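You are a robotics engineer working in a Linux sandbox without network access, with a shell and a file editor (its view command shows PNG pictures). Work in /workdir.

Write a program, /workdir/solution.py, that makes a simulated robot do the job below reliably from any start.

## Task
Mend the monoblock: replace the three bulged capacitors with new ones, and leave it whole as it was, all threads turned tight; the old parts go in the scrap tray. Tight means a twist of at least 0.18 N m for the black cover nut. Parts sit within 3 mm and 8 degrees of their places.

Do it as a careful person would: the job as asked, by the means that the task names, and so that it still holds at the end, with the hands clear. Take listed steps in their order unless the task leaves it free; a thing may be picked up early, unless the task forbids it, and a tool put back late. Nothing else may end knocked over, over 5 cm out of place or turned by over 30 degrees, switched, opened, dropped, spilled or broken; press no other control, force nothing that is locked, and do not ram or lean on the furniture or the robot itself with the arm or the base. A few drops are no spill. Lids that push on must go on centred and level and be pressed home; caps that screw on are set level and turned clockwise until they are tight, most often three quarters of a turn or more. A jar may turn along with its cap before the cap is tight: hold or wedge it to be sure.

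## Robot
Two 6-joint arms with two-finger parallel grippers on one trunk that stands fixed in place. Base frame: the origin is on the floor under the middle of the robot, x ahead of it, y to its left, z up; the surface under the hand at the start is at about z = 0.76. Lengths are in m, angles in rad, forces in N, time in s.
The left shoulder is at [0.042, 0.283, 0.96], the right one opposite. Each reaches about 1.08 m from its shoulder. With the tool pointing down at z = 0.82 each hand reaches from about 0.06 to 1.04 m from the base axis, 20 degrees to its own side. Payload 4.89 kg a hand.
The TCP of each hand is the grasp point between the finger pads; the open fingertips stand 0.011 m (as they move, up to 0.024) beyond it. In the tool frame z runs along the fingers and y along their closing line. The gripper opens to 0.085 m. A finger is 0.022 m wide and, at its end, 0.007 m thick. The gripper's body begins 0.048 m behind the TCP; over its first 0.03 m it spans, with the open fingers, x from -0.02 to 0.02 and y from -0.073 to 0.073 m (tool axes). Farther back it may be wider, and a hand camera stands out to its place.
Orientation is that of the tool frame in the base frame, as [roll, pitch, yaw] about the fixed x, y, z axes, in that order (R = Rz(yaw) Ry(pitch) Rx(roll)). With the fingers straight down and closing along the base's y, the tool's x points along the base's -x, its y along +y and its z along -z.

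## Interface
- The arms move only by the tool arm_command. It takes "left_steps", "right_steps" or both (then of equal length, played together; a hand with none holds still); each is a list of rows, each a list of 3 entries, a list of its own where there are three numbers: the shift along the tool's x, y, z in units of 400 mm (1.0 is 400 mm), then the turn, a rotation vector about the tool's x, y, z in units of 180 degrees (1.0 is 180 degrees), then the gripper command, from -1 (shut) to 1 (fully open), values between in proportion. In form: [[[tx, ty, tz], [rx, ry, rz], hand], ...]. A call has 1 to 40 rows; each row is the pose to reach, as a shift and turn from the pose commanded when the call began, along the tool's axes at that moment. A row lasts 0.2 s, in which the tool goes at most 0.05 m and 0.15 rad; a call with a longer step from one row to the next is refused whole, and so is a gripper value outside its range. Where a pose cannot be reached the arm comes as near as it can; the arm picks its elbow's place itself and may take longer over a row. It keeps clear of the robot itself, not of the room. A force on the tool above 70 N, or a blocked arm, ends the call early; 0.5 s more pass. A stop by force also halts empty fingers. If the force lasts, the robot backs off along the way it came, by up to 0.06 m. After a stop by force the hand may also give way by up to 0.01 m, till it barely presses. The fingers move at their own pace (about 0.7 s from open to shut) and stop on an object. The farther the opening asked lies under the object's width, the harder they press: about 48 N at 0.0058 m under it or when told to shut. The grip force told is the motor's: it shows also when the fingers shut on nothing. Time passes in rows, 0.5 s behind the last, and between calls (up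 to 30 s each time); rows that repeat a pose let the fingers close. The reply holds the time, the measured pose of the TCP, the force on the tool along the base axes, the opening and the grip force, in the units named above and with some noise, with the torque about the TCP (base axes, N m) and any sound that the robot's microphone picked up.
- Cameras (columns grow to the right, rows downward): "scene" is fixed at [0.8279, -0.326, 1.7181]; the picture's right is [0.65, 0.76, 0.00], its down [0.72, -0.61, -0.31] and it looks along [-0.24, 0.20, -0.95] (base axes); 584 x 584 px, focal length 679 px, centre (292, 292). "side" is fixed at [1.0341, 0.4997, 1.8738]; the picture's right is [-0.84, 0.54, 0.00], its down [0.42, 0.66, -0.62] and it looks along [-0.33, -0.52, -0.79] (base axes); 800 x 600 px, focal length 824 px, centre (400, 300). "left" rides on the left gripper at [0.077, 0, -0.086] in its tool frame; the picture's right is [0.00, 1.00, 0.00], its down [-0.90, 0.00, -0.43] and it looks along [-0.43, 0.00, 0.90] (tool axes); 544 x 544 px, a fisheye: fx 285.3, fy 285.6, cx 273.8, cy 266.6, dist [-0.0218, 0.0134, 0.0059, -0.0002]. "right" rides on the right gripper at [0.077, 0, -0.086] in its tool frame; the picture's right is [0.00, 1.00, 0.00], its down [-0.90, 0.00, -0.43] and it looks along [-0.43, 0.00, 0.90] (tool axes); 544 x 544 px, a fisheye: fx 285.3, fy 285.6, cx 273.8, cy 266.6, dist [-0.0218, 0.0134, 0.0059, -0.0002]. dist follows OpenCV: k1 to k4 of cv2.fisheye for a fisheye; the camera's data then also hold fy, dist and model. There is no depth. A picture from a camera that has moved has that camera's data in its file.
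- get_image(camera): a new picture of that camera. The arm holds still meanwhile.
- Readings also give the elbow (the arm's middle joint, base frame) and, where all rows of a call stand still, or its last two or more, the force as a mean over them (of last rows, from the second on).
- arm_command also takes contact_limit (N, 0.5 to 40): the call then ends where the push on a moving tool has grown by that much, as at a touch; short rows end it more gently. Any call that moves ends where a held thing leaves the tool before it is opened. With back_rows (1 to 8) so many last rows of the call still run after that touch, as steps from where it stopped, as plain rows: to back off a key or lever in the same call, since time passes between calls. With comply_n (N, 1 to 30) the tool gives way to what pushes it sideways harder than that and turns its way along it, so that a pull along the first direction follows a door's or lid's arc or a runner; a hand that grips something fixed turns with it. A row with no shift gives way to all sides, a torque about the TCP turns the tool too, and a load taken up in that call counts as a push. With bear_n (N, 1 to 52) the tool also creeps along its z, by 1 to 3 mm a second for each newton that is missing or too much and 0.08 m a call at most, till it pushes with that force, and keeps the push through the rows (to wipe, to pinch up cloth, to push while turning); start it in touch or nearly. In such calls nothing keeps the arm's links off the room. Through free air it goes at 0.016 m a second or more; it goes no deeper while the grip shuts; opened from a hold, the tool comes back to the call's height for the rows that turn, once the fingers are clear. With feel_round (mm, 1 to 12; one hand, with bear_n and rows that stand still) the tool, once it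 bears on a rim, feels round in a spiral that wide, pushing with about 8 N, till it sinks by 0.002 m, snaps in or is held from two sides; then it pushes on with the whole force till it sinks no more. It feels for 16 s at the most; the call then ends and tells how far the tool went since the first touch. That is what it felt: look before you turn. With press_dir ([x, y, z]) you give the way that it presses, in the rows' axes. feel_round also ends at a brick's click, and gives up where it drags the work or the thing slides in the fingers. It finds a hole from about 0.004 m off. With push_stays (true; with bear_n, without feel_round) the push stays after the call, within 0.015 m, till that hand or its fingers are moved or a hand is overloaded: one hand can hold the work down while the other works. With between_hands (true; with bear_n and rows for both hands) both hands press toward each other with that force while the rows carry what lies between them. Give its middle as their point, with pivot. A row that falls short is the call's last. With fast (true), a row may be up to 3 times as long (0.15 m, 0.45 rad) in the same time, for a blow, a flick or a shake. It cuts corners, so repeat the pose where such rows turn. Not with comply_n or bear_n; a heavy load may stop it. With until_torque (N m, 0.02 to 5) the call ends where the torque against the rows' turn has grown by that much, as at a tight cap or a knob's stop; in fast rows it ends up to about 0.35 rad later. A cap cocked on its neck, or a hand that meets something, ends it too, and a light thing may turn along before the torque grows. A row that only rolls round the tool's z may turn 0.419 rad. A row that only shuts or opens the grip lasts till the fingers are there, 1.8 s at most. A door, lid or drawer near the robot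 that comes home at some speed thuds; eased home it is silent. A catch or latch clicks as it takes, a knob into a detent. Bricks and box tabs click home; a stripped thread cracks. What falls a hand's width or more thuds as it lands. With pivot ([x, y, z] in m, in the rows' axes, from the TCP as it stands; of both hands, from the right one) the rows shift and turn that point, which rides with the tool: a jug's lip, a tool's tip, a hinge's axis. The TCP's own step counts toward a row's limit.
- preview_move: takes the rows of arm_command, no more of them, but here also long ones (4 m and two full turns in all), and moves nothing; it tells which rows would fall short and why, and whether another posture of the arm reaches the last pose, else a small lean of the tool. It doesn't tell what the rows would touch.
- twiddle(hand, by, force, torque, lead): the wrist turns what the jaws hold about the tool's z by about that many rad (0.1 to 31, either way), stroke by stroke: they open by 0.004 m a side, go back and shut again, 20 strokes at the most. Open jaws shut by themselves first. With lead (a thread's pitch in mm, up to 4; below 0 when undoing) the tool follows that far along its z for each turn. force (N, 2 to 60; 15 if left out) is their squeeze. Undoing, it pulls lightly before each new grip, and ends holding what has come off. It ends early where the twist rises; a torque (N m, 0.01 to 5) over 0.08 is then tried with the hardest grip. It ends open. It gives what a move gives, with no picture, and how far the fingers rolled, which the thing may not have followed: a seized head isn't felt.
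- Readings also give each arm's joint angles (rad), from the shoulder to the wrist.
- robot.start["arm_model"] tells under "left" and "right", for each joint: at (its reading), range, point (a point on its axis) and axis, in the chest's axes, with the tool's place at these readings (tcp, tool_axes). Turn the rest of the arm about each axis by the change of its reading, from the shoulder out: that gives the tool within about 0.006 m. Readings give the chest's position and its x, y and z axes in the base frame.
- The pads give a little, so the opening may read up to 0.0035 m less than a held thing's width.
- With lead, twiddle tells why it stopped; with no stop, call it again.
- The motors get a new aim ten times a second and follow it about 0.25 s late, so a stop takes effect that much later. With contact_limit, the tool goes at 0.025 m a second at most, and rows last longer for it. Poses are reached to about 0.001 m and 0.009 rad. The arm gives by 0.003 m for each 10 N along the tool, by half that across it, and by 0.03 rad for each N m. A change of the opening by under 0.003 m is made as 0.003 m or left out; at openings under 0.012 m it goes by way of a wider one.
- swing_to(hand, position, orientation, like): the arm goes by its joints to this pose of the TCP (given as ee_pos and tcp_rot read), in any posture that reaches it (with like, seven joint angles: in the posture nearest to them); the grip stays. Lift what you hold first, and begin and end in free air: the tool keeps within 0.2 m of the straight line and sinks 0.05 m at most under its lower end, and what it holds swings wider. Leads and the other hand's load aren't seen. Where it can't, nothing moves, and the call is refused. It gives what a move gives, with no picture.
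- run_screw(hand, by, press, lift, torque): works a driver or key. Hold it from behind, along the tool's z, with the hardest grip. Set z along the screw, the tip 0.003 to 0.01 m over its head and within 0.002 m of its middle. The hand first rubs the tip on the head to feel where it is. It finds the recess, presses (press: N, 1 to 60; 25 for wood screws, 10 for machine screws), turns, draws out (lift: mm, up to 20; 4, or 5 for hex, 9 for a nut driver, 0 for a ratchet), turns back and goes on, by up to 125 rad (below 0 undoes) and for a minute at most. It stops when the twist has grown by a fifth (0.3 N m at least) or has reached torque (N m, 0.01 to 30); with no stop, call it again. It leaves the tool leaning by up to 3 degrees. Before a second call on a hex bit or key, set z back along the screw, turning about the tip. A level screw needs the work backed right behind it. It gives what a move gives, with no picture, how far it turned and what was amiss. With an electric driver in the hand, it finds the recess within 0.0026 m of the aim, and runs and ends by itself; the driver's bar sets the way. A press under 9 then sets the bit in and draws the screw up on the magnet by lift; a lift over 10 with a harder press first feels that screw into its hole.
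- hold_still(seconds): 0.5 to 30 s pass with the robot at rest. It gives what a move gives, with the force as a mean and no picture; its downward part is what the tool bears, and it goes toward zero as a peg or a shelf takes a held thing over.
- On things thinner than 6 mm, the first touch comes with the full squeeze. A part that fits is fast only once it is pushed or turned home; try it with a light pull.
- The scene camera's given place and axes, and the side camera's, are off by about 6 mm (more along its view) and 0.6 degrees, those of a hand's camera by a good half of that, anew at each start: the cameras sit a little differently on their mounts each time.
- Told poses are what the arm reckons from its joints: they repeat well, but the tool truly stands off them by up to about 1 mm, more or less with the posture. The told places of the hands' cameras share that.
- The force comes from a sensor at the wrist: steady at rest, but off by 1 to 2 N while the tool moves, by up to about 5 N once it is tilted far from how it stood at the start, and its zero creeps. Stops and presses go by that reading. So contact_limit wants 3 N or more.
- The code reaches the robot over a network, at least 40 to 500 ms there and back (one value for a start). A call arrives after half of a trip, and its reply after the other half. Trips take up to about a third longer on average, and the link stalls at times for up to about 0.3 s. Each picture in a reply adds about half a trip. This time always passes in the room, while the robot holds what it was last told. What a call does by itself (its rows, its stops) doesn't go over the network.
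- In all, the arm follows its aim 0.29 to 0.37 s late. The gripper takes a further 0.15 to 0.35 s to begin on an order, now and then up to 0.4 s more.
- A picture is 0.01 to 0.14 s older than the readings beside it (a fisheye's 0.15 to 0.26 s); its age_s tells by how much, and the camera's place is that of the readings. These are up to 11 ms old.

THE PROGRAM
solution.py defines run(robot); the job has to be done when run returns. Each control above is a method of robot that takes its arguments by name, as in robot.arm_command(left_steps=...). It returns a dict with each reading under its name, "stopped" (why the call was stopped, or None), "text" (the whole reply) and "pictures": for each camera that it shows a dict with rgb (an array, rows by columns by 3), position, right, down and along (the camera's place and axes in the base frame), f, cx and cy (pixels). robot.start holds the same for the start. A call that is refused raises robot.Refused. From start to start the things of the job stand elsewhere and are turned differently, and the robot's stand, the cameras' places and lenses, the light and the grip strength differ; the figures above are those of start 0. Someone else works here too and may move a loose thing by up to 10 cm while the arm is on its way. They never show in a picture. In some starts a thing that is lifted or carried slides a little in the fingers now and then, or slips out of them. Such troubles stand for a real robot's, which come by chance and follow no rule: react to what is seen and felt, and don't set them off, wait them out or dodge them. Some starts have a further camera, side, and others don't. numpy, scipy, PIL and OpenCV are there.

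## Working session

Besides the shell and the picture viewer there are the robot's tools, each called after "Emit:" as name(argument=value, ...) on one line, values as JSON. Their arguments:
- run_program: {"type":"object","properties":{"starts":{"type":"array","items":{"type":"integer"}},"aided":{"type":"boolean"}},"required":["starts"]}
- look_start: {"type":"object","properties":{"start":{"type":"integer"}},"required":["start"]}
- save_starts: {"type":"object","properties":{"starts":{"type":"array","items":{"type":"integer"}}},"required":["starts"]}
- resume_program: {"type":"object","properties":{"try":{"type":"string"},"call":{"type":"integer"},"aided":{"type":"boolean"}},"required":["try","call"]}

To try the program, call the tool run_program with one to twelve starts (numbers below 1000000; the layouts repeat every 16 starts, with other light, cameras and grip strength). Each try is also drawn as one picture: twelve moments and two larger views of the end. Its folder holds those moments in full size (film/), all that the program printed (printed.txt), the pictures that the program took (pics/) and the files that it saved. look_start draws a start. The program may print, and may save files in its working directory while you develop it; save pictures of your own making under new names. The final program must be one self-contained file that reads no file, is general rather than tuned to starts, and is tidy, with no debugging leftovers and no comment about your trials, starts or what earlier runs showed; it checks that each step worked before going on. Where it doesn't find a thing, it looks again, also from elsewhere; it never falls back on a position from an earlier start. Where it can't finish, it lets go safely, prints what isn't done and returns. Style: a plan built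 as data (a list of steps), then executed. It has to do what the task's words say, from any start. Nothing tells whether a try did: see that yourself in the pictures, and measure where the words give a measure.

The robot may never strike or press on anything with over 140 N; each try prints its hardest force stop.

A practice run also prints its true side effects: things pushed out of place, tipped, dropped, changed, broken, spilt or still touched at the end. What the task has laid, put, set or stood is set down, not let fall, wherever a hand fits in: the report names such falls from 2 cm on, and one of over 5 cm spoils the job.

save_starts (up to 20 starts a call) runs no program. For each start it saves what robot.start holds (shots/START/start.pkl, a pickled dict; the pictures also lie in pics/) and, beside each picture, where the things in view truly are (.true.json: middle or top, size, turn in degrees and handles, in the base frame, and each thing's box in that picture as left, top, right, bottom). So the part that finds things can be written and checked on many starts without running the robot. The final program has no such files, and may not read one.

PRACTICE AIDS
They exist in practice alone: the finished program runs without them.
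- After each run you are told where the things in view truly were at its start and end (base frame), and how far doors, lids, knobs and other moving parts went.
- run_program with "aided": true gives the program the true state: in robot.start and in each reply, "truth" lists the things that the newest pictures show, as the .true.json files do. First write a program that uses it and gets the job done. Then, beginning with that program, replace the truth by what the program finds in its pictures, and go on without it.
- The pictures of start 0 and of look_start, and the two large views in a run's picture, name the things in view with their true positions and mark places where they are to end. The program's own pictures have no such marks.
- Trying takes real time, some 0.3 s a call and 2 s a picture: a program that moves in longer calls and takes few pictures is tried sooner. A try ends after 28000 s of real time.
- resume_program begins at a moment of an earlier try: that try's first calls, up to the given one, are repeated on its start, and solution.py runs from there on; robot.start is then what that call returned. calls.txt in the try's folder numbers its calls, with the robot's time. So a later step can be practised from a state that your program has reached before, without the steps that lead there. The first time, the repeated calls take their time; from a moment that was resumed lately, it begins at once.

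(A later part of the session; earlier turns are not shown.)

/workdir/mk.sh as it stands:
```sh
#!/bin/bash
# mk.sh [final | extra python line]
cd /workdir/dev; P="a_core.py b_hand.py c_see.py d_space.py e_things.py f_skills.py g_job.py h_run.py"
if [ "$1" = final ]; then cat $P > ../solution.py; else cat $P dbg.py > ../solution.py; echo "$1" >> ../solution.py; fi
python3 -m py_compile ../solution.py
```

```bash
cd /workdir && cat dev/g_job.py dev/h_run.py dev/dbg.py; cat tmp/lg.sh tmp/env.py
```

```text
# ---------------------------------------------------------------- the job

SURVEY = [(-0.14, 0.27, 0.27, 0.0, 0.0), (-0.19, 0.13, 0.22, 0.1, -0.5), (-0.12, 0.03, 0.27, 0.8, 0.1),
          (-0.03, 0.27, 0.22, 1.4, -0.45), (0.0, 0.12, 0.29, 1.7, 0.45), (0.11, 0.04, 0.26, 2.8, 0.5),
          (0.10, 0.24, 0.25, 2.7, 0.1), (-0.02, 0.42, 0.25, 2.0, -0.1)]
LEAD = 0.001 / (2 * np.pi)
TIGHT = 0.27


class Job(Worker):
    def __init__(self, robot):
        self.board, self.tray, self.foams = Board(), Tray(), [Foam(0.065), Foam(0.03)]
        self.chassis, self.cover, self.bar = Chassis(pose()), Cover(pose(UP * 0.03)), Bar(pose((ROW, 0, 0.054)))
        self.nuts = [Nut(pose((0, y, LID))) for y in STUDS]
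        self.bulged = [Cap("brown", shifted(Cap.upright(QUARTER), (ROW, y, CIRCUIT))) for y in SOCKETS]
        self.spares, self.views = [], []
        super().__init__(robot, [self.board, self.tray, self.chassis, self.cover, self.bar] + self.foams + self.nuts + self.bulged)

    @property
    def loose(self):
        return [cap for cap in self.spares if not cap.mounted and cap.frame is not None]

    @property
    def fitter(self):
        """The hand that works on the capacitors."""
        return self.nearest(self.foams[0].middle())

    # ---- finding things

    def follow(self, body):
        """Puts all that is mounted where this part of the monoblock says."""
        base = body.frame @ inverse(body.seat)
        for thing in self.room.things:
            if thing.mounted:
                thing.frame = base @ thing.seat

    def find_monoblock(self, hand, spot, rise=0.05):
        """Finds it from above a spot of the chassis."""
        body = self.cover if self.cover.mounted else self.chassis
        views = self.locate(hand, body, carry(inverse(body.seat), spot), rise)
        self.follow(body)
        return views

    def glance(self):
        """A first, rough place of the monoblock, from the fixed cameras."""
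        names = [name for name in ("scene", "side") if name in self.link.robot.start["pictures"]]
        views = [View(self.link.call("get_image", camera=name)["pictures"][name]) for name in names]
        views += [hand.look() for hand in self.hands]
        seeds = candidates(views, self.cover.looks[0], self.room.bench + 0.042, (0.75, 0), (0.3, 0.45), 1)
        if not seeds:
            self.withdraw()
            raise Trouble("the monoblock is not to be seen")
        self.cover.frame = self.cover.steadied(seeds[0], None)
        self.follow(self.cover)

    def survey(self):
        """Pictures from all round with both hands: they calibrate the cameras and show where everything is."""
        room, sets, middle = self.room, [], self.chassis.frame @ pose(self.dice.normal(0, 0.005, 3))
        for hand in (self.left, self.right):
            side, views = np.sign(hand.chain.base[1]), []
            hand.opening = 0.085
            for x, y, z, yaw, tilt in SURVEY:
                axes = fingers_down(-side * yaw, tilt)
                tool = pose(carry(middle, (x, side * y, z)) - axes @ hand.camera[:3, 3], axes)
                self.go(hand, hand.chain.within_reach(tool, 0.01))
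                views.append(hand.look())
            sets.append((hand, views, *calibrate(views, room.bench + 0.005)))
        room.bench, self.views = np.mean([level for *_, level in sets]), []
        for hand, views, mount, level in sets:
            hand.mount = shifted(mount, unit(np.mean([view.told[2, :3] for view in views], 0)) * (room.bench - level))
            for view in views:
                view.frame = view.told @ hand.mount
            self.views += views
        middle = self.chassis.frame[:3, 3] * [1, 1, 0] + UP * room.bench
        wanted = [(self.cover, 0.042, 0.15), (self.board, 0, 0.2)] + [(thing, 0, (0.25, 0.5)) for thing in [self.tray] + self.foams]
        for thing in room.things:
            thing.frame = None
        for thing, height, reach in wanted:
            if not thing.find(self.views, room, middle + UP * height, reach):
                self.glance()
                raise Trouble(f"the {thing.name} is not to be seen")
        self.follow(self.cover)
        self.note_spares(self.views)
        if len(self.loose) < len(SOCKETS):
            self.hunt()

    def hunt(self):
        """Looks for the new capacitors from close by."""
        views = []
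        for place in carry(self.board.frame, grid((0.15, -0.03), (0.24, 0.08, -0.08, -0.24), [0.03])):
            views += self.circle(self.nearest(place), place, 0.12)
        self.note_spares(views)

    def note_spares(self, views):
        """Lists the loose new capacitors anew, and maps the clutter around them."""
        room, fitted = self.room, [cap for cap in self.spares if cap.mounted]
        room.things[:] = [thing for thing in room.things if thing not in self.spares]
        self.spares = fitted[:]
        for frame, match in Cap("blue").search(views, room, self.board.frame[:3, 3] + [0.06, 0, 0], (0.22, 0.5), 12):
            if match > GOOD_MATCH + 0.05 and all(apart(frame, cap.frame) > 0.015 for cap in fitted):
                self.spares.append(Cap("blue"))
                self.spares[-1].frame = frame
                self.spares[-1].read_ends(views, room)
        room.things += self.spares
        room.map(self.views, self.board, self.loose)

    # ---- the cover, the bar and other loose parts

    def crowding(self, frames, rim, wish):
        """What it costs that a thing with that rim, at each of the frames, lies near the work."""
        costs = 0.3 * (frames[:, 2, 3] < self.room.bench + BOARD_HEIGHT / 2)
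        for other in self.loose + self.foams + [self.chassis, self.tray]:
            gap = outline_distance(other.solids()[0], carry(frames, rim)).min(1)
            costs += 4 * np.maximum(wish * (0.4 if other in (self.chassis, self.tray) else 1) - gap, 0)
        return costs

    def put_aside(self, hand, taker=None):
        """Sets the held part down on bare ground, out of the way; within the taker's reach if one is named."""
        thing, now = hand.held, hand.now @ hand.hold
        rim, home = thing.balls()[:, :3], now[:3, 3].copy()
        turns = np.arange(4) * QUARTER if thing in self.nuts else yaw_of(now) + vec(0, QUARTER, -QUARTER)
        frames = self.room.free_spots(rim, turns, 0.012)
        if thing is not self.cover:
            home[:2] = self.board.frame[0, 3] - 0.085, home[1] + 0.3 * (home[1] - self.chassis.frame[1, 3])
        costs = (np.linalg.norm(frames[:, :3, 3] - home, axis=1) + 0.03 * np.abs(wrap(bearing(frames[:, :3, 0]) - yaw_of(now)))
                 + self.crowding(frames, rim[::3], 0.16 if thing is self.cover else 0.06))
        if taker:
            costs += 10 * np.maximum(np.linalg.norm((frames[:, :3, 3] - taker.chain.base)[:, :2], axis=1) - 0.87, 0)
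        if not self.set_down(hand, frames, costs):
            raise Trouble(f"there is no free place for the {thing.name}")
        if self.sight(thing, hand.look()) is None:
            self.locate(hand, thing)

    def fetch(self, hand, thing, **how):
        """Finds a loose part and picks it up; the other hand brings it nearer if need be."""
        for _ in range(3):
            near = np.linalg.norm(thing.middle() - hand.chain.base) < 0.95
            self.locate(hand if near else self.other(hand), thing)
            if way := self.choose([hand], thing, *thing.grasps(**how)):
                return self.pick(thing, *way)
            if way := self.choose([self.other(hand)], thing, *thing.grasps()):
                self.pick(thing, *way)
                self.put_aside(way[0], hand)
        raise Trouble(f"the {thing.name} lies where the hands cannot take it")

    def hand_for(self, thing, frame):
        """The hand that can best work with a part at a frame."""
        grasps, costs = thing.grasps()
        for limit in np.unique(costs):
            for hand in (self.other(self.fitter), self.fitter):
                if (hand.chain.joints(pose(UP * (thing.clear_height + 0.03)) @ frame @ grasps[costs <= limit])[1] > 0.004).any():
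                    return hand
        raise Trouble(f"the {thing.name} is out of reach")

    def take_off(self, thing):
        """Lifts the cover or the bar off the monoblock."""
        hand = self.hand_for(thing, thing.frame)
        self.locate(hand, thing, rise=0.06)
        if thing.mounted:
            if thing is self.bar and carry(inverse(self.chassis.frame), thing.middle())[0] < 0:
                self.turn_about()
            self.follow(thing)
        if outline_distance(self.chassis.solids()[0], carry(thing.frame, thing.balls()[:, :3])).min() < 0.003:
            if not (way := self.choose([hand], thing, *thing.grasps())):
                raise Trouble(f"the {thing.name} cannot be gripped")
            self.pick(thing, *way)
            self.put_aside(hand)

    def turn_about(self):
        """The sockets have turned out to be on the chassis's other side."""
        half_turn = flat_pose(0, 0, 0, np.pi)
        self.bar.frame = self.bar.frame @ half_turn
        for thing in [self.cover] + self.nuts:
            thing.seat = half_turn @ thing.seat

    def put_back(self, thing):
        """Sets the bar on its pegs or the cover on its studs."""
        hand = self.hand_for(thing, self.chassis.frame @ thing.seat)
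        self.find_monoblock(hand, thing.seat[:3, 3] * [1, 1, 0] + UP * CIRCUIT, 0.1)
        self.fetch(hand, thing)
        seat = self.chassis.frame @ thing.seat
        for attempt in range(3):
            self.bring(hand, seat, thing.clear_height + 0.016)
            if self.lower(hand, seat, thing.clear_height) > 0.003 and attempt:
                hand.feel_round(10, 4)
            if hand.load_above(seat) < 0.003:
                self.release(hand, seat)
                thing.mounted = True
                return
            hand.shift(UP * (thing.clear_height + 0.016 - hand.load_above(seat)))
        raise Trouble(f"the {thing.name} does not go down into its place")

    # ---- nuts

    def nut_work(self, nut):
        """Who turns a nut on its stud, how far the tool leans for that, and half the angle of a stroke."""
        frame = self.chassis.frame @ nut.seat
        near = self.nearest(frame[:3, 3])
        for tilt, half in ((0.0, 2.8), (-0.1, 1.0), (-0.2, 1.0)):
            for hand in (near, self.other(near)):
                tools = [self.nut_pose(hand, nut, frame, tilt, turn) for turn in np.linspace(-half, half, 15)]
                if (self.room.leeway(hand, tools, 0.034, [nut, self.cover, self.chassis]) > 0).all():
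                    return hand, tilt, half
        raise Trouble("a cover nut is out of reach")

    def nut_pose(self, hand, nut, frame, tilt, turn):
        return flat_pose(*frame[:3, 3]) @ nut.grasp(hand.facing(frame[:3, 3]) + turn, tilt)

    def wind(self, hand, nut, angle, lead=LEAD, rest=0, **options):
        """Turns the tool about the nut's axis, following the thread. Returns why it stopped early, or None."""
        start, before = hand.aim, hand.now
        upright = start[2, 2] < -0.9995
        centre = carry(start, (0, 0, 0) if upright else hand.hold[:3, 3])
        turns = vec(np.linspace(0, angle, int(abs(angle) / (0.4 if upright else 0.14)) + 2)[1:], [angle] * rest)
        stopped = hand.play([shifted(swivelled(start, centre, turn), UP * lead * turn) for turn in turns], **options)
        if nut.frame is not None:
            nut.frame = shifted(nut.frame, UP * lead * (angle + wrap(yaw_of(hand.now) - yaw_of(before) - angle)))
        return stopped

    def regrip(self, hand, nut, angle):
        """Turns the open fingers round the nut and grips again. Returns the twist that they read while free."""
        hand.grip(nut.width + 0.009)
        free = hand.twist
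        self.wind(hand, nut, angle, 0.0)
        free, hand.unladen = (free + hand.twist) / 2, hand.push
        if not hand.pinch(nut.width):
            raise Trouble("the fingers have lost the cover nut")
        return free

    def grip_nut(self, nut, sense):
        """Takes hold of a nut on its stud, at the start of a stroke in that sense."""
        hand, tilt, half = self.nut_work(nut)
        views = self.find_monoblock(hand, carry(nut.seat, UP * 0.014), 0.04)
        frame, match = fit(views, nut.looks, nut.frame, (0.003, 0.003, 0.004, 0, 0, 0))
        if match < GOOD_MATCH:
            nut.mounted = False
            raise Trouble("a cover nut is not on its stud")
        nut.frame = frame
        grasp = inverse(frame) @ self.nut_pose(hand, nut, frame, tilt, -sense * half)
        self.hover(hand, nut, grasp, nut.width + 0.011)
        self.take_hold(hand, nut, grasp)
        return hand, half

    def unscrew(self, nut):
        if nut.mounted:
            hand, half = self.grip_nut(nut, 1)
            for _ in range(int(80 / (2 * half))):
                if self.wind(hand, nut, 2 * half):
                    raise Trouble("a cover nut does not turn")
                if not hand.holds_fast():
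                    self.lift(hand, nut, 0.012)
                    return self.put_aside(hand)
                self.regrip(hand, nut, -2 * half)
            raise Trouble("a cover nut does not come off")
        self.locate(self.nearest(nut.middle()), nut)
        if outline_distance(self.chassis.solids()[0], nut.middle()) < 0.02:
            self.fetch(hand := self.nut_work(nut)[0], nut)
            self.put_aside(hand)

    def start_thread(self, nut):
        """Sets a nut level on its stud and turns it till the thread has taken. Keeps hold of it."""
        hand, tilt, half = self.nut_work(nut)
        self.find_monoblock(hand, carry(nut.seat, UP * nut.clear_height), 0.045)
        self.fetch(hand, nut, tilts=(tilt,))
        for attempt in range(5):
            top = self.chassis.frame @ nut.seat @ pose(UP * nut.clear_height)
            yaw = yaw_of(self.nut_pose(hand, nut, top, tilt, half) @ hand.hold)
            top = flat_pose(*top[:3, 3] + vec(self.dice.normal(0, 0.0004 * attempt, 2), 0), yaw)
            if self.sight(self.cover, self.bring(hand, top, 0.025)) is None:
                self.find_monoblock(hand, carry(nut.seat, UP * nut.clear_height), 0.06)
                continue
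            if abs(self.lower(hand, top)) < 0.004:
                self.wind(hand, nut, -2 * half)
                if hand.holds_fast():
                    hand.held, nut.mounted, nut.frame = None, True, flat_pose(*(hand.now @ hand.hold)[:3, 3])
                    self.regrip(hand, nut, 2 * half)
                    return hand, half
            hand.shift(UP * 0.015)
        raise Trouble("a cover nut does not take its thread")

    def tighten(self, hand, nut, free):
        """Turns on little by little, reading the twist at rest. Tells whether the nut has stood a good one."""
        twists = [0.0]
        for _ in range(26):
            self.wind(hand, nut, -0.06 if twists[-1] < 0.7 * TIGHT else -0.035, rest=2)
            twists.append(hand.twist - free)
            if np.mean(twists[-2:]) > TIGHT:
< truncated lines 290-404 >
        spots = self.room.free_spots(rim, [0.0], 0.004)
        costs = self.crowding(spots, rim, 0.03) + np.linalg.norm(spots[:, :3, 3] - self.foams[0].middle(), axis=1)
        frames = spread([Cap.lying(yaw, hand.hold) for yaw in np.arange(12) * np.pi / 6], spots[:, :3, 3])

        def handy(frame):
            return self.room.leeway(self.fitter, cap_frame(frame[:3, 3], frame[:3, 2]) @ slant, 0.04)[0] > 0.005

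        if not self.set_down(hand, frames, np.repeat(costs, 12) + 0.02 * self.dice.random(len(frames)), handy):
            raise Trouble("there is no free place for a new capacitor")

    def move_on(self, cap):
        """Brings a new capacitor a step nearer to standing in the foam."""
        hands = [self.fitter, self.other(self.fitter)]

        def stands(hand, grasp):
            frames = np.concatenate([foam.berths() for foam in self.foams])
            return any(True for _ in self.berths(hand, inverse(grasp), Cap.width + 0.016, frames, np.zeros(len(frames))))

        if way := self.choose(hands, cap, *cap.slanted_grasps(), stands):
            self.pick(cap, *way)
            if not self.stand(way[0]):
                self.lay_out(way[0])
        elif way := self.choose(hands, cap, *cap.grasps()):
            self.pick(cap, *way)
            self.lay_out(way[0])
        else:
            cap.tries += 3
            raise Trouble("a new capacitor lies where the hands cannot take it")

    def plug_in(self, hand, cap):
        """Feels the held capacitor's pins into their socket and pushes it home."""
        for force in (30, 30, 38, 45):
            seat = self.chassis.frame @ cap.seat
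            if self.sight(self.chassis, self.bring(hand, seat, 0.024)) is None:
                self.find_monoblock(hand, cap.seat[:3, 3], 0.08)
                self.bring(hand, seat := self.chassis.frame @ cap.seat, 0.024)
            if self.lower(hand, seat, Cap.PINS) < Cap.PINS + 0.003:
                hand.feel_round(force, 3)
                if hand.heard("snap") or hand.load_above(seat) < 0.002 and hand.holds_fast():
                    self.release(hand, seat)
                    cap.mounted = True
                    return
            hand.shift(UP * 0.015)
        raise Trouble("a new capacitor does not go into its socket")

    def fit_new(self, y):
        hand, top = self.fitter, (ROW, y, CIRCUIT + 2 * Cap.HALF)
        for _ in range(8):
            if cap := next((cap for cap in self.spares if cap.mounted and cap.seat[1, 3] == y), None):
                frame, match = cap.refit(self.find_monoblock(hand, top, 0.06), cap.frame)
                if match > GOOD_MATCH and np.linalg.norm(frame[:3, 3] - cap.middle()) < 0.0025:
                    return
                cap.mounted = False
                raise Trouble("a new capacitor does not sit home")
            cap, marked = self.examine()
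            if marked:
                cap.seat = self.chassis.socket(self.find_monoblock(hand, top, 0.06), y)
                seat = self.chassis.frame @ cap.seat
                if way := self.choose([hand], cap, *cap.top_grasps(), lambda hand, grasp: self.room.leeway(
                        hand, seat @ grasp, Cap.width + 0.012, [cap])[0] > 0.002):
                    self.pick(cap, *way)
                    self.plug_in(hand, cap)
                    continue
            self.move_on(cap)
        raise Trouble("no new capacitor could be brought to its socket")

    # ---- after trouble

    def let_go(self):
        """Brings both hands into free air, empty."""
        for hand in self.hands:
            if not hand.held and self.room.clearance([hand.now], hand.balls())[0] < 0.02:
                hand.relax()
                hand.grip(min(hand.width + 0.008, 0.085))
                hand.slide(hand.chain.within_reach(backed(hand.aim, 0.03)), 0.005, contact_limit=15)
        for hand in self.hands:
            if hand.held in self.bulged:
                self.discard(hand, self.tray.contents(self.locate(hand, self.tray, rise=0.07)))
            elif hand.held in self.spares:
                if not self.stand(hand):
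                    self.lay_out(hand)
            elif hand.held:
                self.put_aside(hand)

    def set_down_anywhere(self):
        for hand in self.hands:
            if hand.held:
                hand.feel(-UP * 0.25)
                self.release(hand, hand.now @ hand.hold)

    def withdraw(self):
        for hand in self.hands:
            self.park(hand)


def plan(job):
    """The job as a list of steps: what each does, and the call that does it."""
    return [
        ("find the monoblock", job.glance),
        ("look the bench over", job.survey),
        *[("unscrew a cover nut", job.unscrew, nut) for nut in job.nuts],
        ("lift off the cover", job.take_off, job.cover),
        ("lift off the hold-down bar", job.take_off, job.bar),
        *[("pull a bulged capacitor and scrap it", job.scrap, cap) for cap in job.bulged],
        *[("fit a new capacitor", job.fit_new, y) for y in SOCKETS],
        ("put the hold-down bar back", job.put_back, job.bar),
        ("put the cover back", job.put_back, job.cover),
        *[("screw a cover nut tight", job.screw_on, nut) for nut in job.nuts[::-1]],
        ("take the hands clear", job.withdraw),
    ]


def attempt(name, action, *things):
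    """Tells whether the action worked, and prints why if it did not."""
    try:
        action(*things)
        return True
    except Trouble as trouble:
        print(f"{name}: {trouble}")
        return False


def carry_out(job, name, action, *things):
    """Tries a step a few times, letting go in between. Tells whether it worked."""
    for _ in range(6):
        if attempt(name, action, *things):
            return True
        if not any(attempt("let go", job.let_go) for _ in range(3)):
            attempt("let go", job.set_down_anywhere)
    return False


def run(robot):
    job = Job(robot)
    steps = plan(job)
    while steps and carry_out(job, *steps[0]):
        steps.pop(0)
    if steps:
        attempt("take the hands clear", job.withdraw)
        print("Not done:", "; ".join(name for name, *_ in steps))
    else:
        print("The monoblock is mended.")


import pickle, time, traceback, builtins, io, copyreg
np.set_printoptions(precision=4, suppress=True, linewidth=200)
LOG = open('log.txt', 'w', buffering=1)
def log(*a, **k): builtins.print(*a, file=LOG, **k)
def print(*a): log('!!', *a); builtins.print(*a)
_call = Link.call
TRUTH = [[]]
COUNT = [0]
T0 = time.time()
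def _logged(self, name, **a):
    r = _call(self, name, **a)
    COUNT[0] += 1
    if r.get('truth'): TRUTH[0] = r['truth']
    if name == 'get_image':
        d = dict(r); d['read'] = {k: v for k, v in self.last.items() if k not in ('pictures', 'truth', 'arm_model')}
        d['pictures'] = {c: dict(p, rgb=None) for c, p in r['pictures'].items()}
        d['jpg'] = cv2.imencode('.png', np.asarray(r['pictures'][a['camera']]['rgb']))[1]
        job = JOB[0]
        if job:
            d['mount'] = {h.side: h.mount for h in job.hands}
            d['frames'] = [(t.name, t.frame) for t in job.room.things]
            d['hold'] = {h.side: (h.held.name, h.hold) for h in job.hands if h.held}
        pickle.dump(d, open('v%04d.pkl' % COUNT[0], 'wb'))
        log('   [%d] pic %s' % (COUNT[0], a['camera']))
    else:
        s = a.get('hand') or ('left' if 'left_steps' in a else 'right')
        extra = [l[:170] for l in r['text'].split('\n') if not l.startswith(('stops so far', 'left_', 'right_', 't:', 'chest', 'right joints', 'left joints'))]
        opt = {k: v for k, v in a.items() if not k.endswith('steps') and k not in ('hand', 'press_dir')}
        log('   [%d] %.1f %s n%d' % (COUNT[0], r['t'], s[0].upper(), len(a.get(s + '_steps', []))), *['%.4f' % x for x in r[s + '_ee_pos']], 'y%.3f' % wrap(r[s + '_tcp_rot'][2] + np.pi), 'F', *r[s + '_force'], 'Tz', r[s + '_ft_torque'][2],
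            'w', r[s + '_grip_width'], r[s + '_grip_force'], opt or '', extra or '')
    return r
Link.call = _logged
JOB = [None]
def show(x):
    if isinstance(x, np.ndarray) and x.shape == (4, 4): return '<%.4f %.4f %.4f y%.1f z%s>' % (*x[:3, 3], np.degrees(yaw_of(x)), x[:3, 2].round(2))
    if isinstance(x, Thing): return x.name + (show(x.frame) if x.frame is not None else '')
    if isinstance(x, Hand): return x.side
    if isinstance(x, View): return 'view'
    if isinstance(x, (list, tuple)): return '(' + ' '.join(show(y) for y in x[:4]) + ')'
    if isinstance(x, (float, np.floating)): return '%.4f' % x
    if isinstance(x, np.ndarray): return str(x) if x.size < 5 else 'arr%d' % len(x)
    return 'fn' if callable(x) else str(x)
def traced(cls, *names):
    for n in names:
        if hasattr(cls, n):
            def make(f, n=n):
                def g(self, *a, **k):
                    t0 = time.process_time()
                    r = f(self, *a, **k)
                    log('  ', n, *[show(x) for x in a if not isinstance(x, (list, View))][:3], '->', show(r) if n != 'locate' else '', ('cpu %.1f' % (time.process_time() - t0)) if n == 'choose' else 'm%.2f' % LAST[0] if n == 'sight' else '')
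                    return r
                return g
            setattr(cls, n, make(getattr(cls, n)))
traced(Worker, 'locate', 'choose', 'lower', 'sight', 'set_down')
traced(Job, 'nut_work', 'examine', 'stand', 'tighten')
traced(Hand, 'holds_fast')
traced(Cap, 'read_stripe')
traced(Chassis, 'socket')
traced(Tray, 'contents')
_fit = fit
LAST = [0]
def fit(*a, **k):
    r = _fit(*a, **k); LAST[0] = r[1]; return r
_ch = Worker.check_hold
def _ch2(self, hand):
    old = hand.hold.copy(); r = _ch(self, hand)
    log('   hold', hand.held.name, 'match %.2f' % LAST[0], 'shift', ((hand.hold - old)[:3, 3] * 1000).round(2), 'turn', np.degrees(turn_between(old, hand.hold)).round(2)); return r
Worker.check_hold = _ch2
class _P(pickle.Pickler):
    def persistent_id(self, o):
        if isinstance(o, Link): return 'link'
        if isinstance(o, type) and globals().get(o.__name__) is o: return o.__name__
        if isinstance(o, Prism): return None
_carry_out = carry_out
STEP = [0]
def carry_out(job, name, *a):
    JOB[0] = job
    log('== step', STEP[0], name, 'call', COUNT[0], 'wall %d' % (time.time() - T0))
    for v in job.views: v.layers = {}
    views = job.views
    job.views = []
    for v in views:
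        w = View.__new__(View); w.__dict__ = dict(v.__dict__, rgb=cv2.imencode('.png', v.rgb.astype(np.uint8))[1]); job.views.append(w)
    with open('state%02d.pkl' % STEP[0], 'wb') as f: _P(f).dump((COUNT[0], job))
    job.views = views
    STEP[0] += 1
    if STEP[0] > STOP: return False
    try: return _carry_out(job, name, *a)
    except Exception:
        log(traceback.format_exc()); builtins.print(traceback.format_exc()[-600:]); return False
def restore(data, link):
    class U(pickle.Unpickler):
        def persistent_load(self, i): return link if i == 'link' else globals()[i]
    n, job = U(io.BytesIO(data)).load()
    for v in job.views: v.rgb = cv2.imdecode(v.rgb, 1).astype(np.float32)
    return n, job
RESUME, STOP = None, 99
def run(robot):
    if RESUME:
        COUNT[0], job = restore(open(RESUME[0], 'rb').read(), Link(robot)); STEP[0] = RESUME[1]
    else: job = Job(robot)
    steps = plan(job)[STEP[0]:]
    while steps and carry_out(job, *steps[0]): steps.pop(0)
    print('LEFT', len(steps), 't', job.link.last['t'])
#!/bin/bash
# lg.sh run from to  (compact log)
awk -v a=$2 -v b=$3 '{ if (match($0,/^   \[[0-9]+\]/)) { n=substr($0,5,RLENGTH-5)+0 } if (n>=a && n<=b) print }' /workdir/runs/$1/log.txt | grep -v '\] pic' | sed -E "s/^ +//; s/\['contact_limit'/[cl/; s/'contact_limit'/cl/; s/\[.stopped in row ([0-9]+) \([a-z]+ hand\): (.{0,40}).*/STOP\1 \2/; s/ z\[[-0. ]*1\.\]//g" | cut -c1-${4:-150}
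import pickle,glob,sys,time,json,os
for f in os.environ.get('PARTS','a_core b_hand c_see d_space e_things f_skills g_job h_run').split():
    if os.path.exists(f'/workdir/dev/{f}.py'): exec(compile(open(f'/workdir/dev/{f}.py').read(),f'dev/{f}.py','exec'))
np.set_printoptions(precision=4,suppress=True,linewidth=170)
def ld(run,n,mount=None):
    r=pickle.load(open(f'/workdir/runs/{run}/v{n:04d}.pkl','rb')); cam=list(r['pictures'])[0]; p=r['pictures'][cam]
    if 'jpg' in r: p['rgb']=cv2.imdecode(r['jpg'],1)
    v=View(p,r.get('mount',{}).get(cam,np.eye(4)) if mount is None else mount); v.read=r['read']; v.truth=r.get('truth'); v.cam=cam; v.frames=r.get('frames'); v.hold=r.get('hold',{}).get(cam)
    if 'jpg' in r and cam in('left','right'): v.tool=tool(v,cam); v.hide(v.tool,tool_balls(v.read[cam+'_grip_width']))
    return v
def nums(run): return [int(f[-8:-4]) for f in sorted(glob.glob(f'/workdir/runs/{run}/v*.pkl'))]
def tool(v,s): return pose(v.read[s+'_ee_pos'],Rotation.from_euler('xyz',v.read[s+'_tcp_rot']).as_matrix())
def tile(ims,cols):
    h=max(i.shape[0] for i in ims); w=max(i.shape[1] for i in ims)
    ims=[cv2.copyMakeBorder(i,0,h-i.shape[0],0,w-i.shape[1],0) for i in ims]
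    while len(ims)%cols: ims.append(np.zeros_like(ims[0]))
    return np.vstack([np.hstack(ims[i:i+cols]) for i in range(0,len(ims),cols)])
def save(ims,cols,name='tmp/a.jpg'): cv2.imwrite('/workdir/'+name,np.clip(tile(ims,cols),0,255).astype(np.uint8)[:,:,::-1])
def survey(s):
    M=pickle.load(open('/workdir/tmp/mounts.pkl','rb')); run=f'013_start{s}'
    vs=[ld(run,n) for n in nums(run)]
    for v in vs: v.frame=v.told@M[s,v.cam]; v.hide(tool(v,v.cam),tool_balls(0.085))
    T={}
    for v in vs:
        for t in v.truth: T[t['name'],tuple(t.get('centre',t.get('top')))]=t
    return vs,list(T.values())
ALL=(1,2,4,7,8,9,10,11,12,13,14,15)
def draw(v,parts,frame,half=60,scale=4,at=None):
    c=v.pixels(frame[:3,3] if at is None else at); im=cv2.resize(cv2.getRectSubPix(v.rgb,(2*half,2*half),tuple(c.astype(float))),None,fx=scale,fy=scale,interpolation=cv2.INTER_CUBIC)
    for p in parts:
        for u in v.pixels(carry(frame,p.contour(carry(inverse(frame),v.eye))[0])):
            q=((u-c+half)*scale-0.5); cv2.circle(im,(int(round(q[0])),int(round(q[1]))),1,(255,255,0),-1)
    return im
def state(run,k):
    import io
    class U(pickle.Unpickler):
        def persistent_load(self,i): return LINK if i=='link' else globals()[i]
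    n,job=U(open(f'/workdir/runs/{run}/state{k:02d}.pkl','rb')).load()
    for v in job.views: v.rgb=cv2.imdecode(v.rgb,1).astype(np.float32)
    return job
class LINK: last={}
def mapim(room,views):
    ch=room.chart; pl=ch.plane(room.bench)
    st=np.array([np.where(v.sample(v.usable,pl)[...,None]>0,v.sample(v.rgb,pl),np.nan) for v in views]); im=np.nan_to_num(np.nanmedian(st,0)).astype(np.uint8)
    im=cv2.resize(im,None,fx=2.5,fy=2.5)
    for (z,d),c in zip(room.bare+room.clutter,[(0,255,255),(255,255,255),(255,0,0),(255,0,255),(0,0,255)]):
        cs=cv2.findContours((cv2.resize(d,None,fx=2.5,fy=2.5)>0).astype(np.uint8),cv2.RETR_LIST,cv2.CHAIN_APPROX_NONE)[0]; cv2.drawContours(im,cs,-1,c,1)
    return im[::-1,::-1]
```

```bash
cd /workdir && sed -n 280,410p dev/g_job.py; ./mk.sh; ls runs | tail -30
```

```text
            hand.shift(UP * 0.015)
        raise Trouble("a cover nut does not take its thread")

    def tighten(self, hand, nut, free):
        """Turns on little by little, reading the twist at rest. Tells whether the nut has stood a good one."""
        twists = [0.0]
        for _ in range(26):
            self.wind(hand, nut, -0.06 if twists[-1] < 0.7 * TIGHT else -0.035, rest=2)
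            twists.append(hand.twist - free)
            if np.mean(twists[-2:]) > TIGHT:
                return True
        return np.convolve(twists, np.ones(3) / 3).max() > 0.85 * TIGHT

    def screw_on(self, nut):
        hand, half = self.grip_nut(nut, -1) if nut.mounted else self.start_thread(nut)
        start = yaw_of(hand.aim)

        def back():
            return self.regrip(hand, nut, (start - yaw_of(hand.aim) + 0.2) % (2 * np.pi) - 0.2)

        for _ in range(int(70 / (2 * half))):
            if self.wind(hand, nut, -2 * half, until_torque=0.12) and self.tighten(hand, nut, back()):
                hand.grip(nut.width + 0.011)
                hand.slide(backed(hand.aim, 0.025), 0.014)
                if nut.frame[2, 3] - (self.chassis.frame @ nut.seat)[2, 3] > 0.003:
                    raise Trouble("a cover nut binds above the cover")
                return
            back()
        raise Trouble("a cover nut does not get tight")

    # ---- bulged capacitors

    def pull(self, hand, cap):
        """Pulls a capacitor out of its socket while the other hand holds the chassis down."""
        holder = self.other(hand)
        self.find_monoblock(hand, carry(cap.seat, -UP * Cap.HALF), 0.06)
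        rests = self.chassis.rests(cap.seat[1, 3])
        rests = rests[self.room.leeway(holder, pose(UP * 0.004) @ rests, 0.0) > 0.0035]
        holding = [np.vstack([arm_balls(holder, shifted(rest, UP * z), 0.0) for z in (0, 0.02)]) for rest in rests[:250]]

        def braces(hand, grasp):
            pulling = np.vstack([arm_balls(hand, shifted(cap.frame @ grasp, UP * z), Cap.width + 0.01) for z in (0, 0.025)])
            return [rest for rest, balls in zip(rests, holding) if ball_gap(balls, pulling) > 0.01]

        grasps, costs = cap.top_grasps()
        costs += 0.4 * (cap.frame @ grasps)[:, 1, 0] * np.sign(holder.chain.base[1])
        if not (way := self.choose([hand], cap, grasps, costs, braces)):
            raise Trouble("the two hands find no room at a bulged capacitor")
        self.hover(hand, cap, *way[1:])
        self.take_hold(hand, cap, way[1])
        holder.opening = 0.0
        self.go(holder, shifted(braces(*way[:2])[0], UP * 0.014), alone=False)
        holder.press(32)
        try:
            self.lift(hand, cap, 0.022, limit=40, step=0.002)
        finally:
            holder.slide(shifted(holder.now, UP * 0.014), 0.01)

    def discard(self, hand, contents):
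        """Sets the held capacitor down in the tray, away from its contents, so that it topples across the tray."""
        spots = grid(np.linspace(-0.048, 0.048, 13), (0, -0.012, 0.012), [0.004])
        if hand.hold[2, 2] > 0.75:
            ways = [shifted(Cap.upright(yaw), UP * Cap.PINS) for yaw in (0, np.pi, QUARTER, -QUARTER)]
        else:
            ways = [Cap.lying(yaw, hand.hold) for yaw in (QUARTER, -QUARTER, 0, np.pi)]
        room = np.minimum(cdist(spots, contents).min(1, initial=1), 0.04)
        costs = (np.abs(spots[:, 1]) / 2 - room - np.abs(spots[:, 0]) / 10)[:, None] + (0, 0, 0.02, 0.02)
        if not self.set_down(hand, self.tray.frame @ spread(ways, spots), costs.ravel(), base=self.tray):
            raise Trouble("there is no free place in the scrap tray")

    def scrap(self, cap):
        hand, number = self.fitter, self.bulged.index(cap) + 1
        for _ in range(3):
            contents = self.tray.contents(self.locate(hand, self.tray, rise=0.07))
            if not cap.mounted:
                if len(contents) > 110 * number:
                    cap.frame = None
                    return
                self.locate(hand, cap, outside=[self.tray])
                cap.mounted = np.linalg.norm(cap.middle() - (self.chassis.frame @ cap.seat)[:3, 3]) < 0.004
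            if cap.mounted:
                self.pull(hand, cap)
            elif way := self.choose([hand], cap, *cap.grasps()) or self.choose([hand], cap, *cap.top_grasps()):
                self.pick(cap, *way)
            else:
                break
            self.discard(hand, contents)
        raise Trouble("a bulged capacitor is not in the scrap tray")

    # ---- new capacitors

    def examine(self):
        """Looks closely at the next new capacitor. Returns it, and whether it stands with its stripe showing."""
        if not self.loose or min(cap.tries for cap in self.loose) > 6:
            self.hunt()
        if not self.loose:
            raise Trouble("no new capacitor is to be seen")
        cap = min(self.loose, key=lambda cap: (cap.tries > 3) + (not cap.standing) / 2 + apart(cap.frame, self.foams[0].frame))
        cap.tries += 4
        views = self.locate(self.nearest(cap.middle() + [0, -0.1 * np.sign(self.other(self.fitter).chain.base[1]), 0]), cap)
        cap.tries -= 3
        cap.read_ends(views, self.room)
        if outline_distance(self.board.solids()[0], cap.middle()) > -0.02:
            self.room.map(self.views + views, self.board, self.loose)
        marked = cap.read_stripe(views, cap.frame) if cap.standing else None
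        cap.frame = cap.frame if marked is None else marked
        return cap, marked is not None

    def stand(self, hand):
        """Stands the held capacitor with its pins in a foam strip's slot; tells whether that could be done."""
        view = self.check_hold(hand)
        if (marked := hand.held.read_stripe([view], view.tool @ hand.hold)) is not None:
            hand.hold = inverse(view.tool) @ marked
        elif hand.hold[2, 2] < 0.9:
            return False
        for foam in self.foams:
            frames = foam.berths()
            costs = self.crowding(frames, np.zeros((1, 3)), 0.12) + 0.02 * np.abs(hand.chain.joints(frames @ inverse(hand.hold))[0][:, 5])
            if self.set_down(hand, frames, costs, base=foam, clear=Cap.PINS):
                return True
        return False

    def lay_out(self, hand):
        """Lays the held capacitor on the board where the fitter can take it at a slant."""
        rim, slant = heading(np.arange(8) * np.pi / 4) * 0.03, cap_grasp(0.0, 0.91, 1, 0, 0)
        spots = self.room.free_spots(rim, [0.0], 0.004)
        costs = self.crowding(spots, rim, 0.03) + np.linalg.norm(spots[:, :3, 3] - self.foams[0].middle(), axis=1)
        frames = spread([Cap.lying(yaw, hand.hold) for yaw in np.arange(12) * np.pi / 6], spots[:, :3, 3])

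        def handy(frame):
            return self.room.leeway(self.fitter, cap_frame(frame[:3, 3], frame[:3, 2]) @ slant, 0.04)[0] > 0.005
008_start0
009_start0
009_start11
009_start2
009_start7
010_start0
011_start0
011_start1
011_start12
011_start14
011_start8
011_start9
012_start0
012_start16
013_start1
013_start10
013_start11
013_start12
013_start13
013_start14
013_start15
013_start2
013_start4
013_start7
013_start8
013_start9
014_start0
014_start11
015_start0
016_start0
```

Emit:
run_program(starts=[0,11,3,9], aided=true)

```text
start 0: the program ran to its end; ended at 507 s after 323 calls; force stops 0; side effects: none; picture: runs/017_start0/film.png
truly, at the start (base frame, m): finned cover middle [0.738, -0.01, 0.835], turned -90.0 degrees; new capacitor middle [0.645, -0.253, 0.784], turned 47.0 degrees; new capacitor middle [0.845, -0.19, 0.778], turned -49.0 degrees; new capacitor middle [0.646, -0.162, 0.784], turned 46.0 degrees; black cover nut middle [0.738, 0.073, 0.855], turned -90.0 degrees; black cover nut middle [0.738, -0.093, 0.855], turned -90.0 degrees; scrap tray top [0.723, -0.342, 0.776], turned -90.0 degrees; scrap tray middle [0.723, -0.342, 0.784], turned -90.0 degrees; monoblock chassis middle [0.738, -0.007, 0.813], turned -90.0 degrees; teal job board middle [0.708, -0.03, 0.772], turned -90.0 degrees; cross screwdriver middle [0.94, 0.19, 0.775], turned -6.0 degrees; flat screwdriver middle [0.95, 0.135, 0.775], turned 5.0 degrees; sponge middle [0.9, -0.32, 0.776]; steel parts dish middle [0.92, 0.37, 0.781], turned -90.0 degrees; pliers middle [0.94, 0.042, 0.768], turned -10.0 degrees; insulating tape middle [0.89, -0.05, 0.769], turned -90.0 degrees
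truly, at the end (base frame, m): clamp bar middle [0.677, 0.369, 0.768], turned 1.0 degrees; finned cover middle [0.718, 0.219, 0.805], turned -179.0 degrees; new capacitor middle [0.646, -0.253, 0.785], turned 47.0 degrees; new capacitor middle [0.845, -0.19, 0.778], turned -49.0 degrees; new capacitor middle [0.647, -0.161, 0.785], turned 46.0 degrees; black cover nut middle [0.63, 0.099, 0.779], turned 35.0 degrees; black cover nut middle [0.618, -0.072, 0.779], turned 32.0 degrees; bulged capacitor middle [0.761, 0.032, 0.806], turned -89.0 degrees; bulged capacitor middle [0.762, -0.01, 0.806], turned -89.0 degrees; bulged capacitor middle [0.762, -0.052, 0.806], turned -89.0 degrees; scrap tray top [0.723, -0.342, 0.776], turned -90.0 degrees; monoblock chassis middle [0.74, -0.007, 0.813], turned -89.0 degrees; teal job board middle [0.708, -0.03, 0.772], turned -90.0 degrees; insulating tape middle [0.89, -0.05, 0.769], turned -90.0 degrees; pliers middle [0.94, 0.042, 0.768], turned -10.0 degrees; flat screwdriver middle [0.95, 0.135, 0.775], turned 5.0 degrees
pull a bulged capacitor and scrap it: the two hands find no room at a bulged capacitor
pull a bulged capacitor and scrap it: the two hands find no room at a bulged capacitor
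pull a bulged capacitor and scrap it: the two hands find no room at a bulged capacitor
pull a bulged capacitor and scrap it: the two hands find no room at a bulged capacitor
pull a bulged capacitor and scrap it: the two hands find no room at a bulged capacitor
pull a bulged capacitor and scrap it: the two hands find no room at a bulged capacitor
LEFT 11 t 507.3

start 11: the program ran to its end; ended at 664 s after 396 calls; force stops 0; side effects: none; picture: runs/017_start11/film.png
truly, at the start (base frame, m): finned cover middle [0.888, -0.11, 0.835], turned -90.0 degrees; new capacitor middle [0.986, -0.2, 0.778], turned -106.0 degrees; new capacitor middle [0.779, -0.14, 0.784], turned -10.0 degrees; new capacitor middle [0.787, -0.297, 0.784], turned 14.0 degrees; black cover nut middle [0.888, -0.027, 0.855], turned -90.0 degrees; black cover nut middle [0.888, -0.193, 0.855], turned -90.0 degrees; scrap tray top [0.873, -0.442, 0.776], turned -90.0 degrees; scrap tray middle [0.873, -0.442, 0.784], turned -90.0 degrees; teal job board middle [0.858, -0.13, 0.772], turned -90.0 degrees
truly, at the end (base frame, m): clamp bar middle [0.808, 0.09, 0.78], turned -90.0 degrees; finned cover middle [0.868, -0.62, 0.793], turned -180.0 degrees; new capacitor middle [0.986, -0.2, 0.778], turned -106.0 degrees; new capacitor middle [0.78, -0.14, 0.785], turned -10.0 degrees; new capacitor middle [0.787, -0.296, 0.785], turned 14.0 degrees; black cover nut middle [0.769, 0.031, 0.779], turned -100.0 degrees; black cover nut middle [0.768, -0.221, 0.779], turned 34.0 degrees; bulged capacitor middle [0.909, -0.066, 0.806], turned -90.0 degrees; bulged capacitor middle [0.909, -0.108, 0.806], turned -90.0 degrees; bulged capacitor middle [0.909,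 -0.15, 0.806], turned -90.0 degrees; scrap tray top [0.873, -0.442, 0.776], turned -90.0 degrees; monoblock chassis middle [0.887, -0.105, 0.813], turned -90.0 degrees; teal job board middle [0.858, -0.13, 0.772], turned -90.0 degrees; insulating tape middle [1.04, -0.15, 0.769], turned -90.0 degrees; pliers middle [1.09, -0.058, 0.768], turned -10.0 degrees; flat screwdriver middle [1.1, 0.035, 0.775], turned 5.0 degrees
unscrew a cover nut: the cover nut does not come free
pull a bulged capacitor and scrap it: the two hands find no room at a bulged capacitor
pull a bulged capacitor and scrap it: the two hands find no room at a bulged capacitor
pull a bulged capacitor and scrap it: the two hands find no room at a bulged capacitor
pull a bulged capacitor and scrap it: the two hands find no room at a bulged capacitor
pull a bulged capacitor and scrap it: the two hands find no room at a bulged capacitor
pull a bulged capacitor and scrap it: the two hands find no room at a bulged capacitor
LEFT 11 t 663.4

start 3: the program ran to its end; ended at 507 s after 304 calls; force stops 0; side effects: none; picture: runs/017_start3/film.png
truly, at the start (base frame, m): finned cover middle [0.788, -0.01, 0.835], turned -90.0 degrees; new capacitor middle [0.73, -0.142, 0.785], turned 73.0 degrees; new capacitor middle [0.673, -0.082, 0.785], turned 21.0 degrees; new capacitor middle [0.691, -0.247, 0.785], turned -57.0 degrees; black cover nut middle [0.788, 0.073, 0.855], turned -90.0 degrees; black cover nut middle [0.788, -0.093, 0.855], turned -90.0 degrees; scrap tray top [0.773, -0.342, 0.776], turned -90.0 degrees; monoblock chassis middle [0.788, -0.007, 0.813], turned -90.0 degrees; teal job board middle [0.758, -0.03, 0.772], turned -90.0 degrees; scrap tray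 middle [0.773, -0.342, 0.784], turned -90.0 degrees; cross screwdriver middle [0.99, 0.19, 0.775], turned -6.0 degrees; flat screwdriver middle [1.0, 0.135, 0.775], turned 5.0 degrees
truly, at the end (base frame, m): clamp bar middle [0.729, 0.38, 0.768], turned -180.0 degrees; finned cover middle [0.768, 0.22, 0.805], turned -180.0 degrees; new capacitor middle [0.73, -0.142, 0.785], turned 73.0 degrees; new capacitor middle [0.673, -0.082, 0.785], turned 21.0 degrees; new capacitor middle [0.691, -0.247, 0.785], turned -57.0 degrees; black cover nut middle [0.669, 0.099, 0.779], turned 32.0 degrees; black cover nut middle [0.669, 0.011, 0.779], turned 32.0 degrees; bulged capacitor middle [0.81, 0.032, 0.806], turned -90.0 degrees; bulged capacitor middle [0.81, -0.01, 0.806], turned -90.0 degrees; bulged capacitor middle [0.81, -0.052, 0.806], turned -90.0 degrees; scrap tray top [0.773, -0.342, 0.776], turned -90.0 degrees; monoblock chassis middle [0.788, -0.007, 0.813], turned -90.0 degrees; teal job board middle [0.758, -0.03, 0.772], turned -90.0 degrees; insulating tape middle [0.94, -0.05, 0.769], turned -90.0 degrees; pliers middle [0.99, 0.042, 0.768], turned -10.0 degrees; flat screwdriver middle [1.0, 0.135, 0.775], turned 5.0 degrees
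pull a bulged capacitor and scrap it: the two hands find no room at a bulged capacitor
pull a bulged capacitor and scrap it: the two hands find no room at a bulged capacitor
pull a bulged capacitor and scrap it: the two hands find no room at a bulged capacitor
pull a bulged capacitor and scrap it: the two hands find no room at a bulged capacitor
pull a bulged capacitor and scrap it: the two hands find no room at a bulged capacitor
pull a bulged capacitor and scrap it: the two hands find no room at a bulged capacitor
LEFT 11 t 507.2

start 9: the program ran to its end; ended at 539 s after 337 calls; force stops 0; side effects: none; picture: runs/017_start9/film.png
truly, at the start (base frame, m): finned cover middle [0.688, -0.06, 0.835], turned -90.0 degrees; new capacitor middle [0.767, -0.327, 0.785], turned 175.0 degrees; new capacitor middle [0.793, -0.14, 0.772], turned 122.0 degrees; new capacitor middle [0.678, -0.29, 0.784], turned -17.0 degrees; black cover nut middle [0.688, 0.023, 0.855], turned -90.0 degrees; black cover nut middle [0.688, -0.143, 0.855], turned -90.0 degrees; scrap tray top [0.647, -0.373, 0.776], turned -91.0 degrees; scrap tray middle [0.647, -0.373, 0.784], turned -91.0 degrees; monoblock chassis middle [0.688, -0.057, 0.813], turned -90.0 degrees; teal job board middle [0.658, -0.08, 0.772], turned -90.0 degrees; cross screwdriver middle [0.89, 0.14, 0.775], turned -6.0 degrees; flat screwdriver middle [0.9, 0.085, 0.775], turned 5.0 degrees; sponge middle [0.85, -0.37, 0.776]; pliers middle [0.89, -0.008, 0.768], turned -10.0 degrees; insulating tape middle [0.84, -0.1, 0.769], turned -90.0 degrees; steel parts dish middle [0.87, 0.32, 0.781], turned -90.0 degrees
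truly, at the end (base frame, m): clamp bar middle [0.578, -0.06, 0.78], turned -90.0 degrees; finned cover middle [0.669, 0.171, 0.805], turned 180.0 degrees; new capacitor middle [0.768, -0.327, 0.785], turned 175.0 degrees; new capacitor middle [0.793, -0.14, 0.772], turned 122.0 degrees; new capacitor middle [0.678, -0.29, 0.784], turned -17.0 degrees; black cover nut middle [0.753, 0.189, 0.825], turned -165.0 degrees; black cover nut middle [0.567, -0.169, 0.779], turned 29.0 degrees; bulged capacitor middle [0.71, -0.018, 0.806], turned -90.0 degrees; bulged capacitor middle [0.71, -0.06, 0.806], turned -90.0 degrees; bulged capacitor middle [0.71, -0.102, 0.806], turned -90.0 degrees; scrap tray top [0.648, -0.373, 0.776], turned -91.0 degrees; monoblock chassis middle [0.688, -0.056, 0.813], turned -90.0 degrees; teal job board middle [0.658, -0.08, 0.772], turned -90.0 degrees; insulating tape middle [0.84, -0.1, 0.769], turned -90.0 degrees; pliers middle [0.89, -0.008, 0.768], turned -10.0 degrees; flat screwdriver middle [0.9, 0.085, 0.775], turned 5.0 degrees
unscrew a cover nut: the cover nut slipped out of the fingers
unscrew a cover nut: the cover nut is not to be seen
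pull a bulged capacitor and scrap it: the two hands find no room at a bulged capacitor
pull a bulged capacitor and scrap it: the two hands find no room at a bulged capacitor
pull a bulged capacitor and scrap it: the two hands find no room at a bulged capacitor
pull a bulged capacitor and scrap it: the two hands find no room at a bulged capacitor
pull a bulged capacitor and scrap it: the two hands find no room at a bulged capacitor
pull a bulged capacitor and scrap it: the two hands find no room at a bulged capacitor
LEFT 11 t 538.9
```

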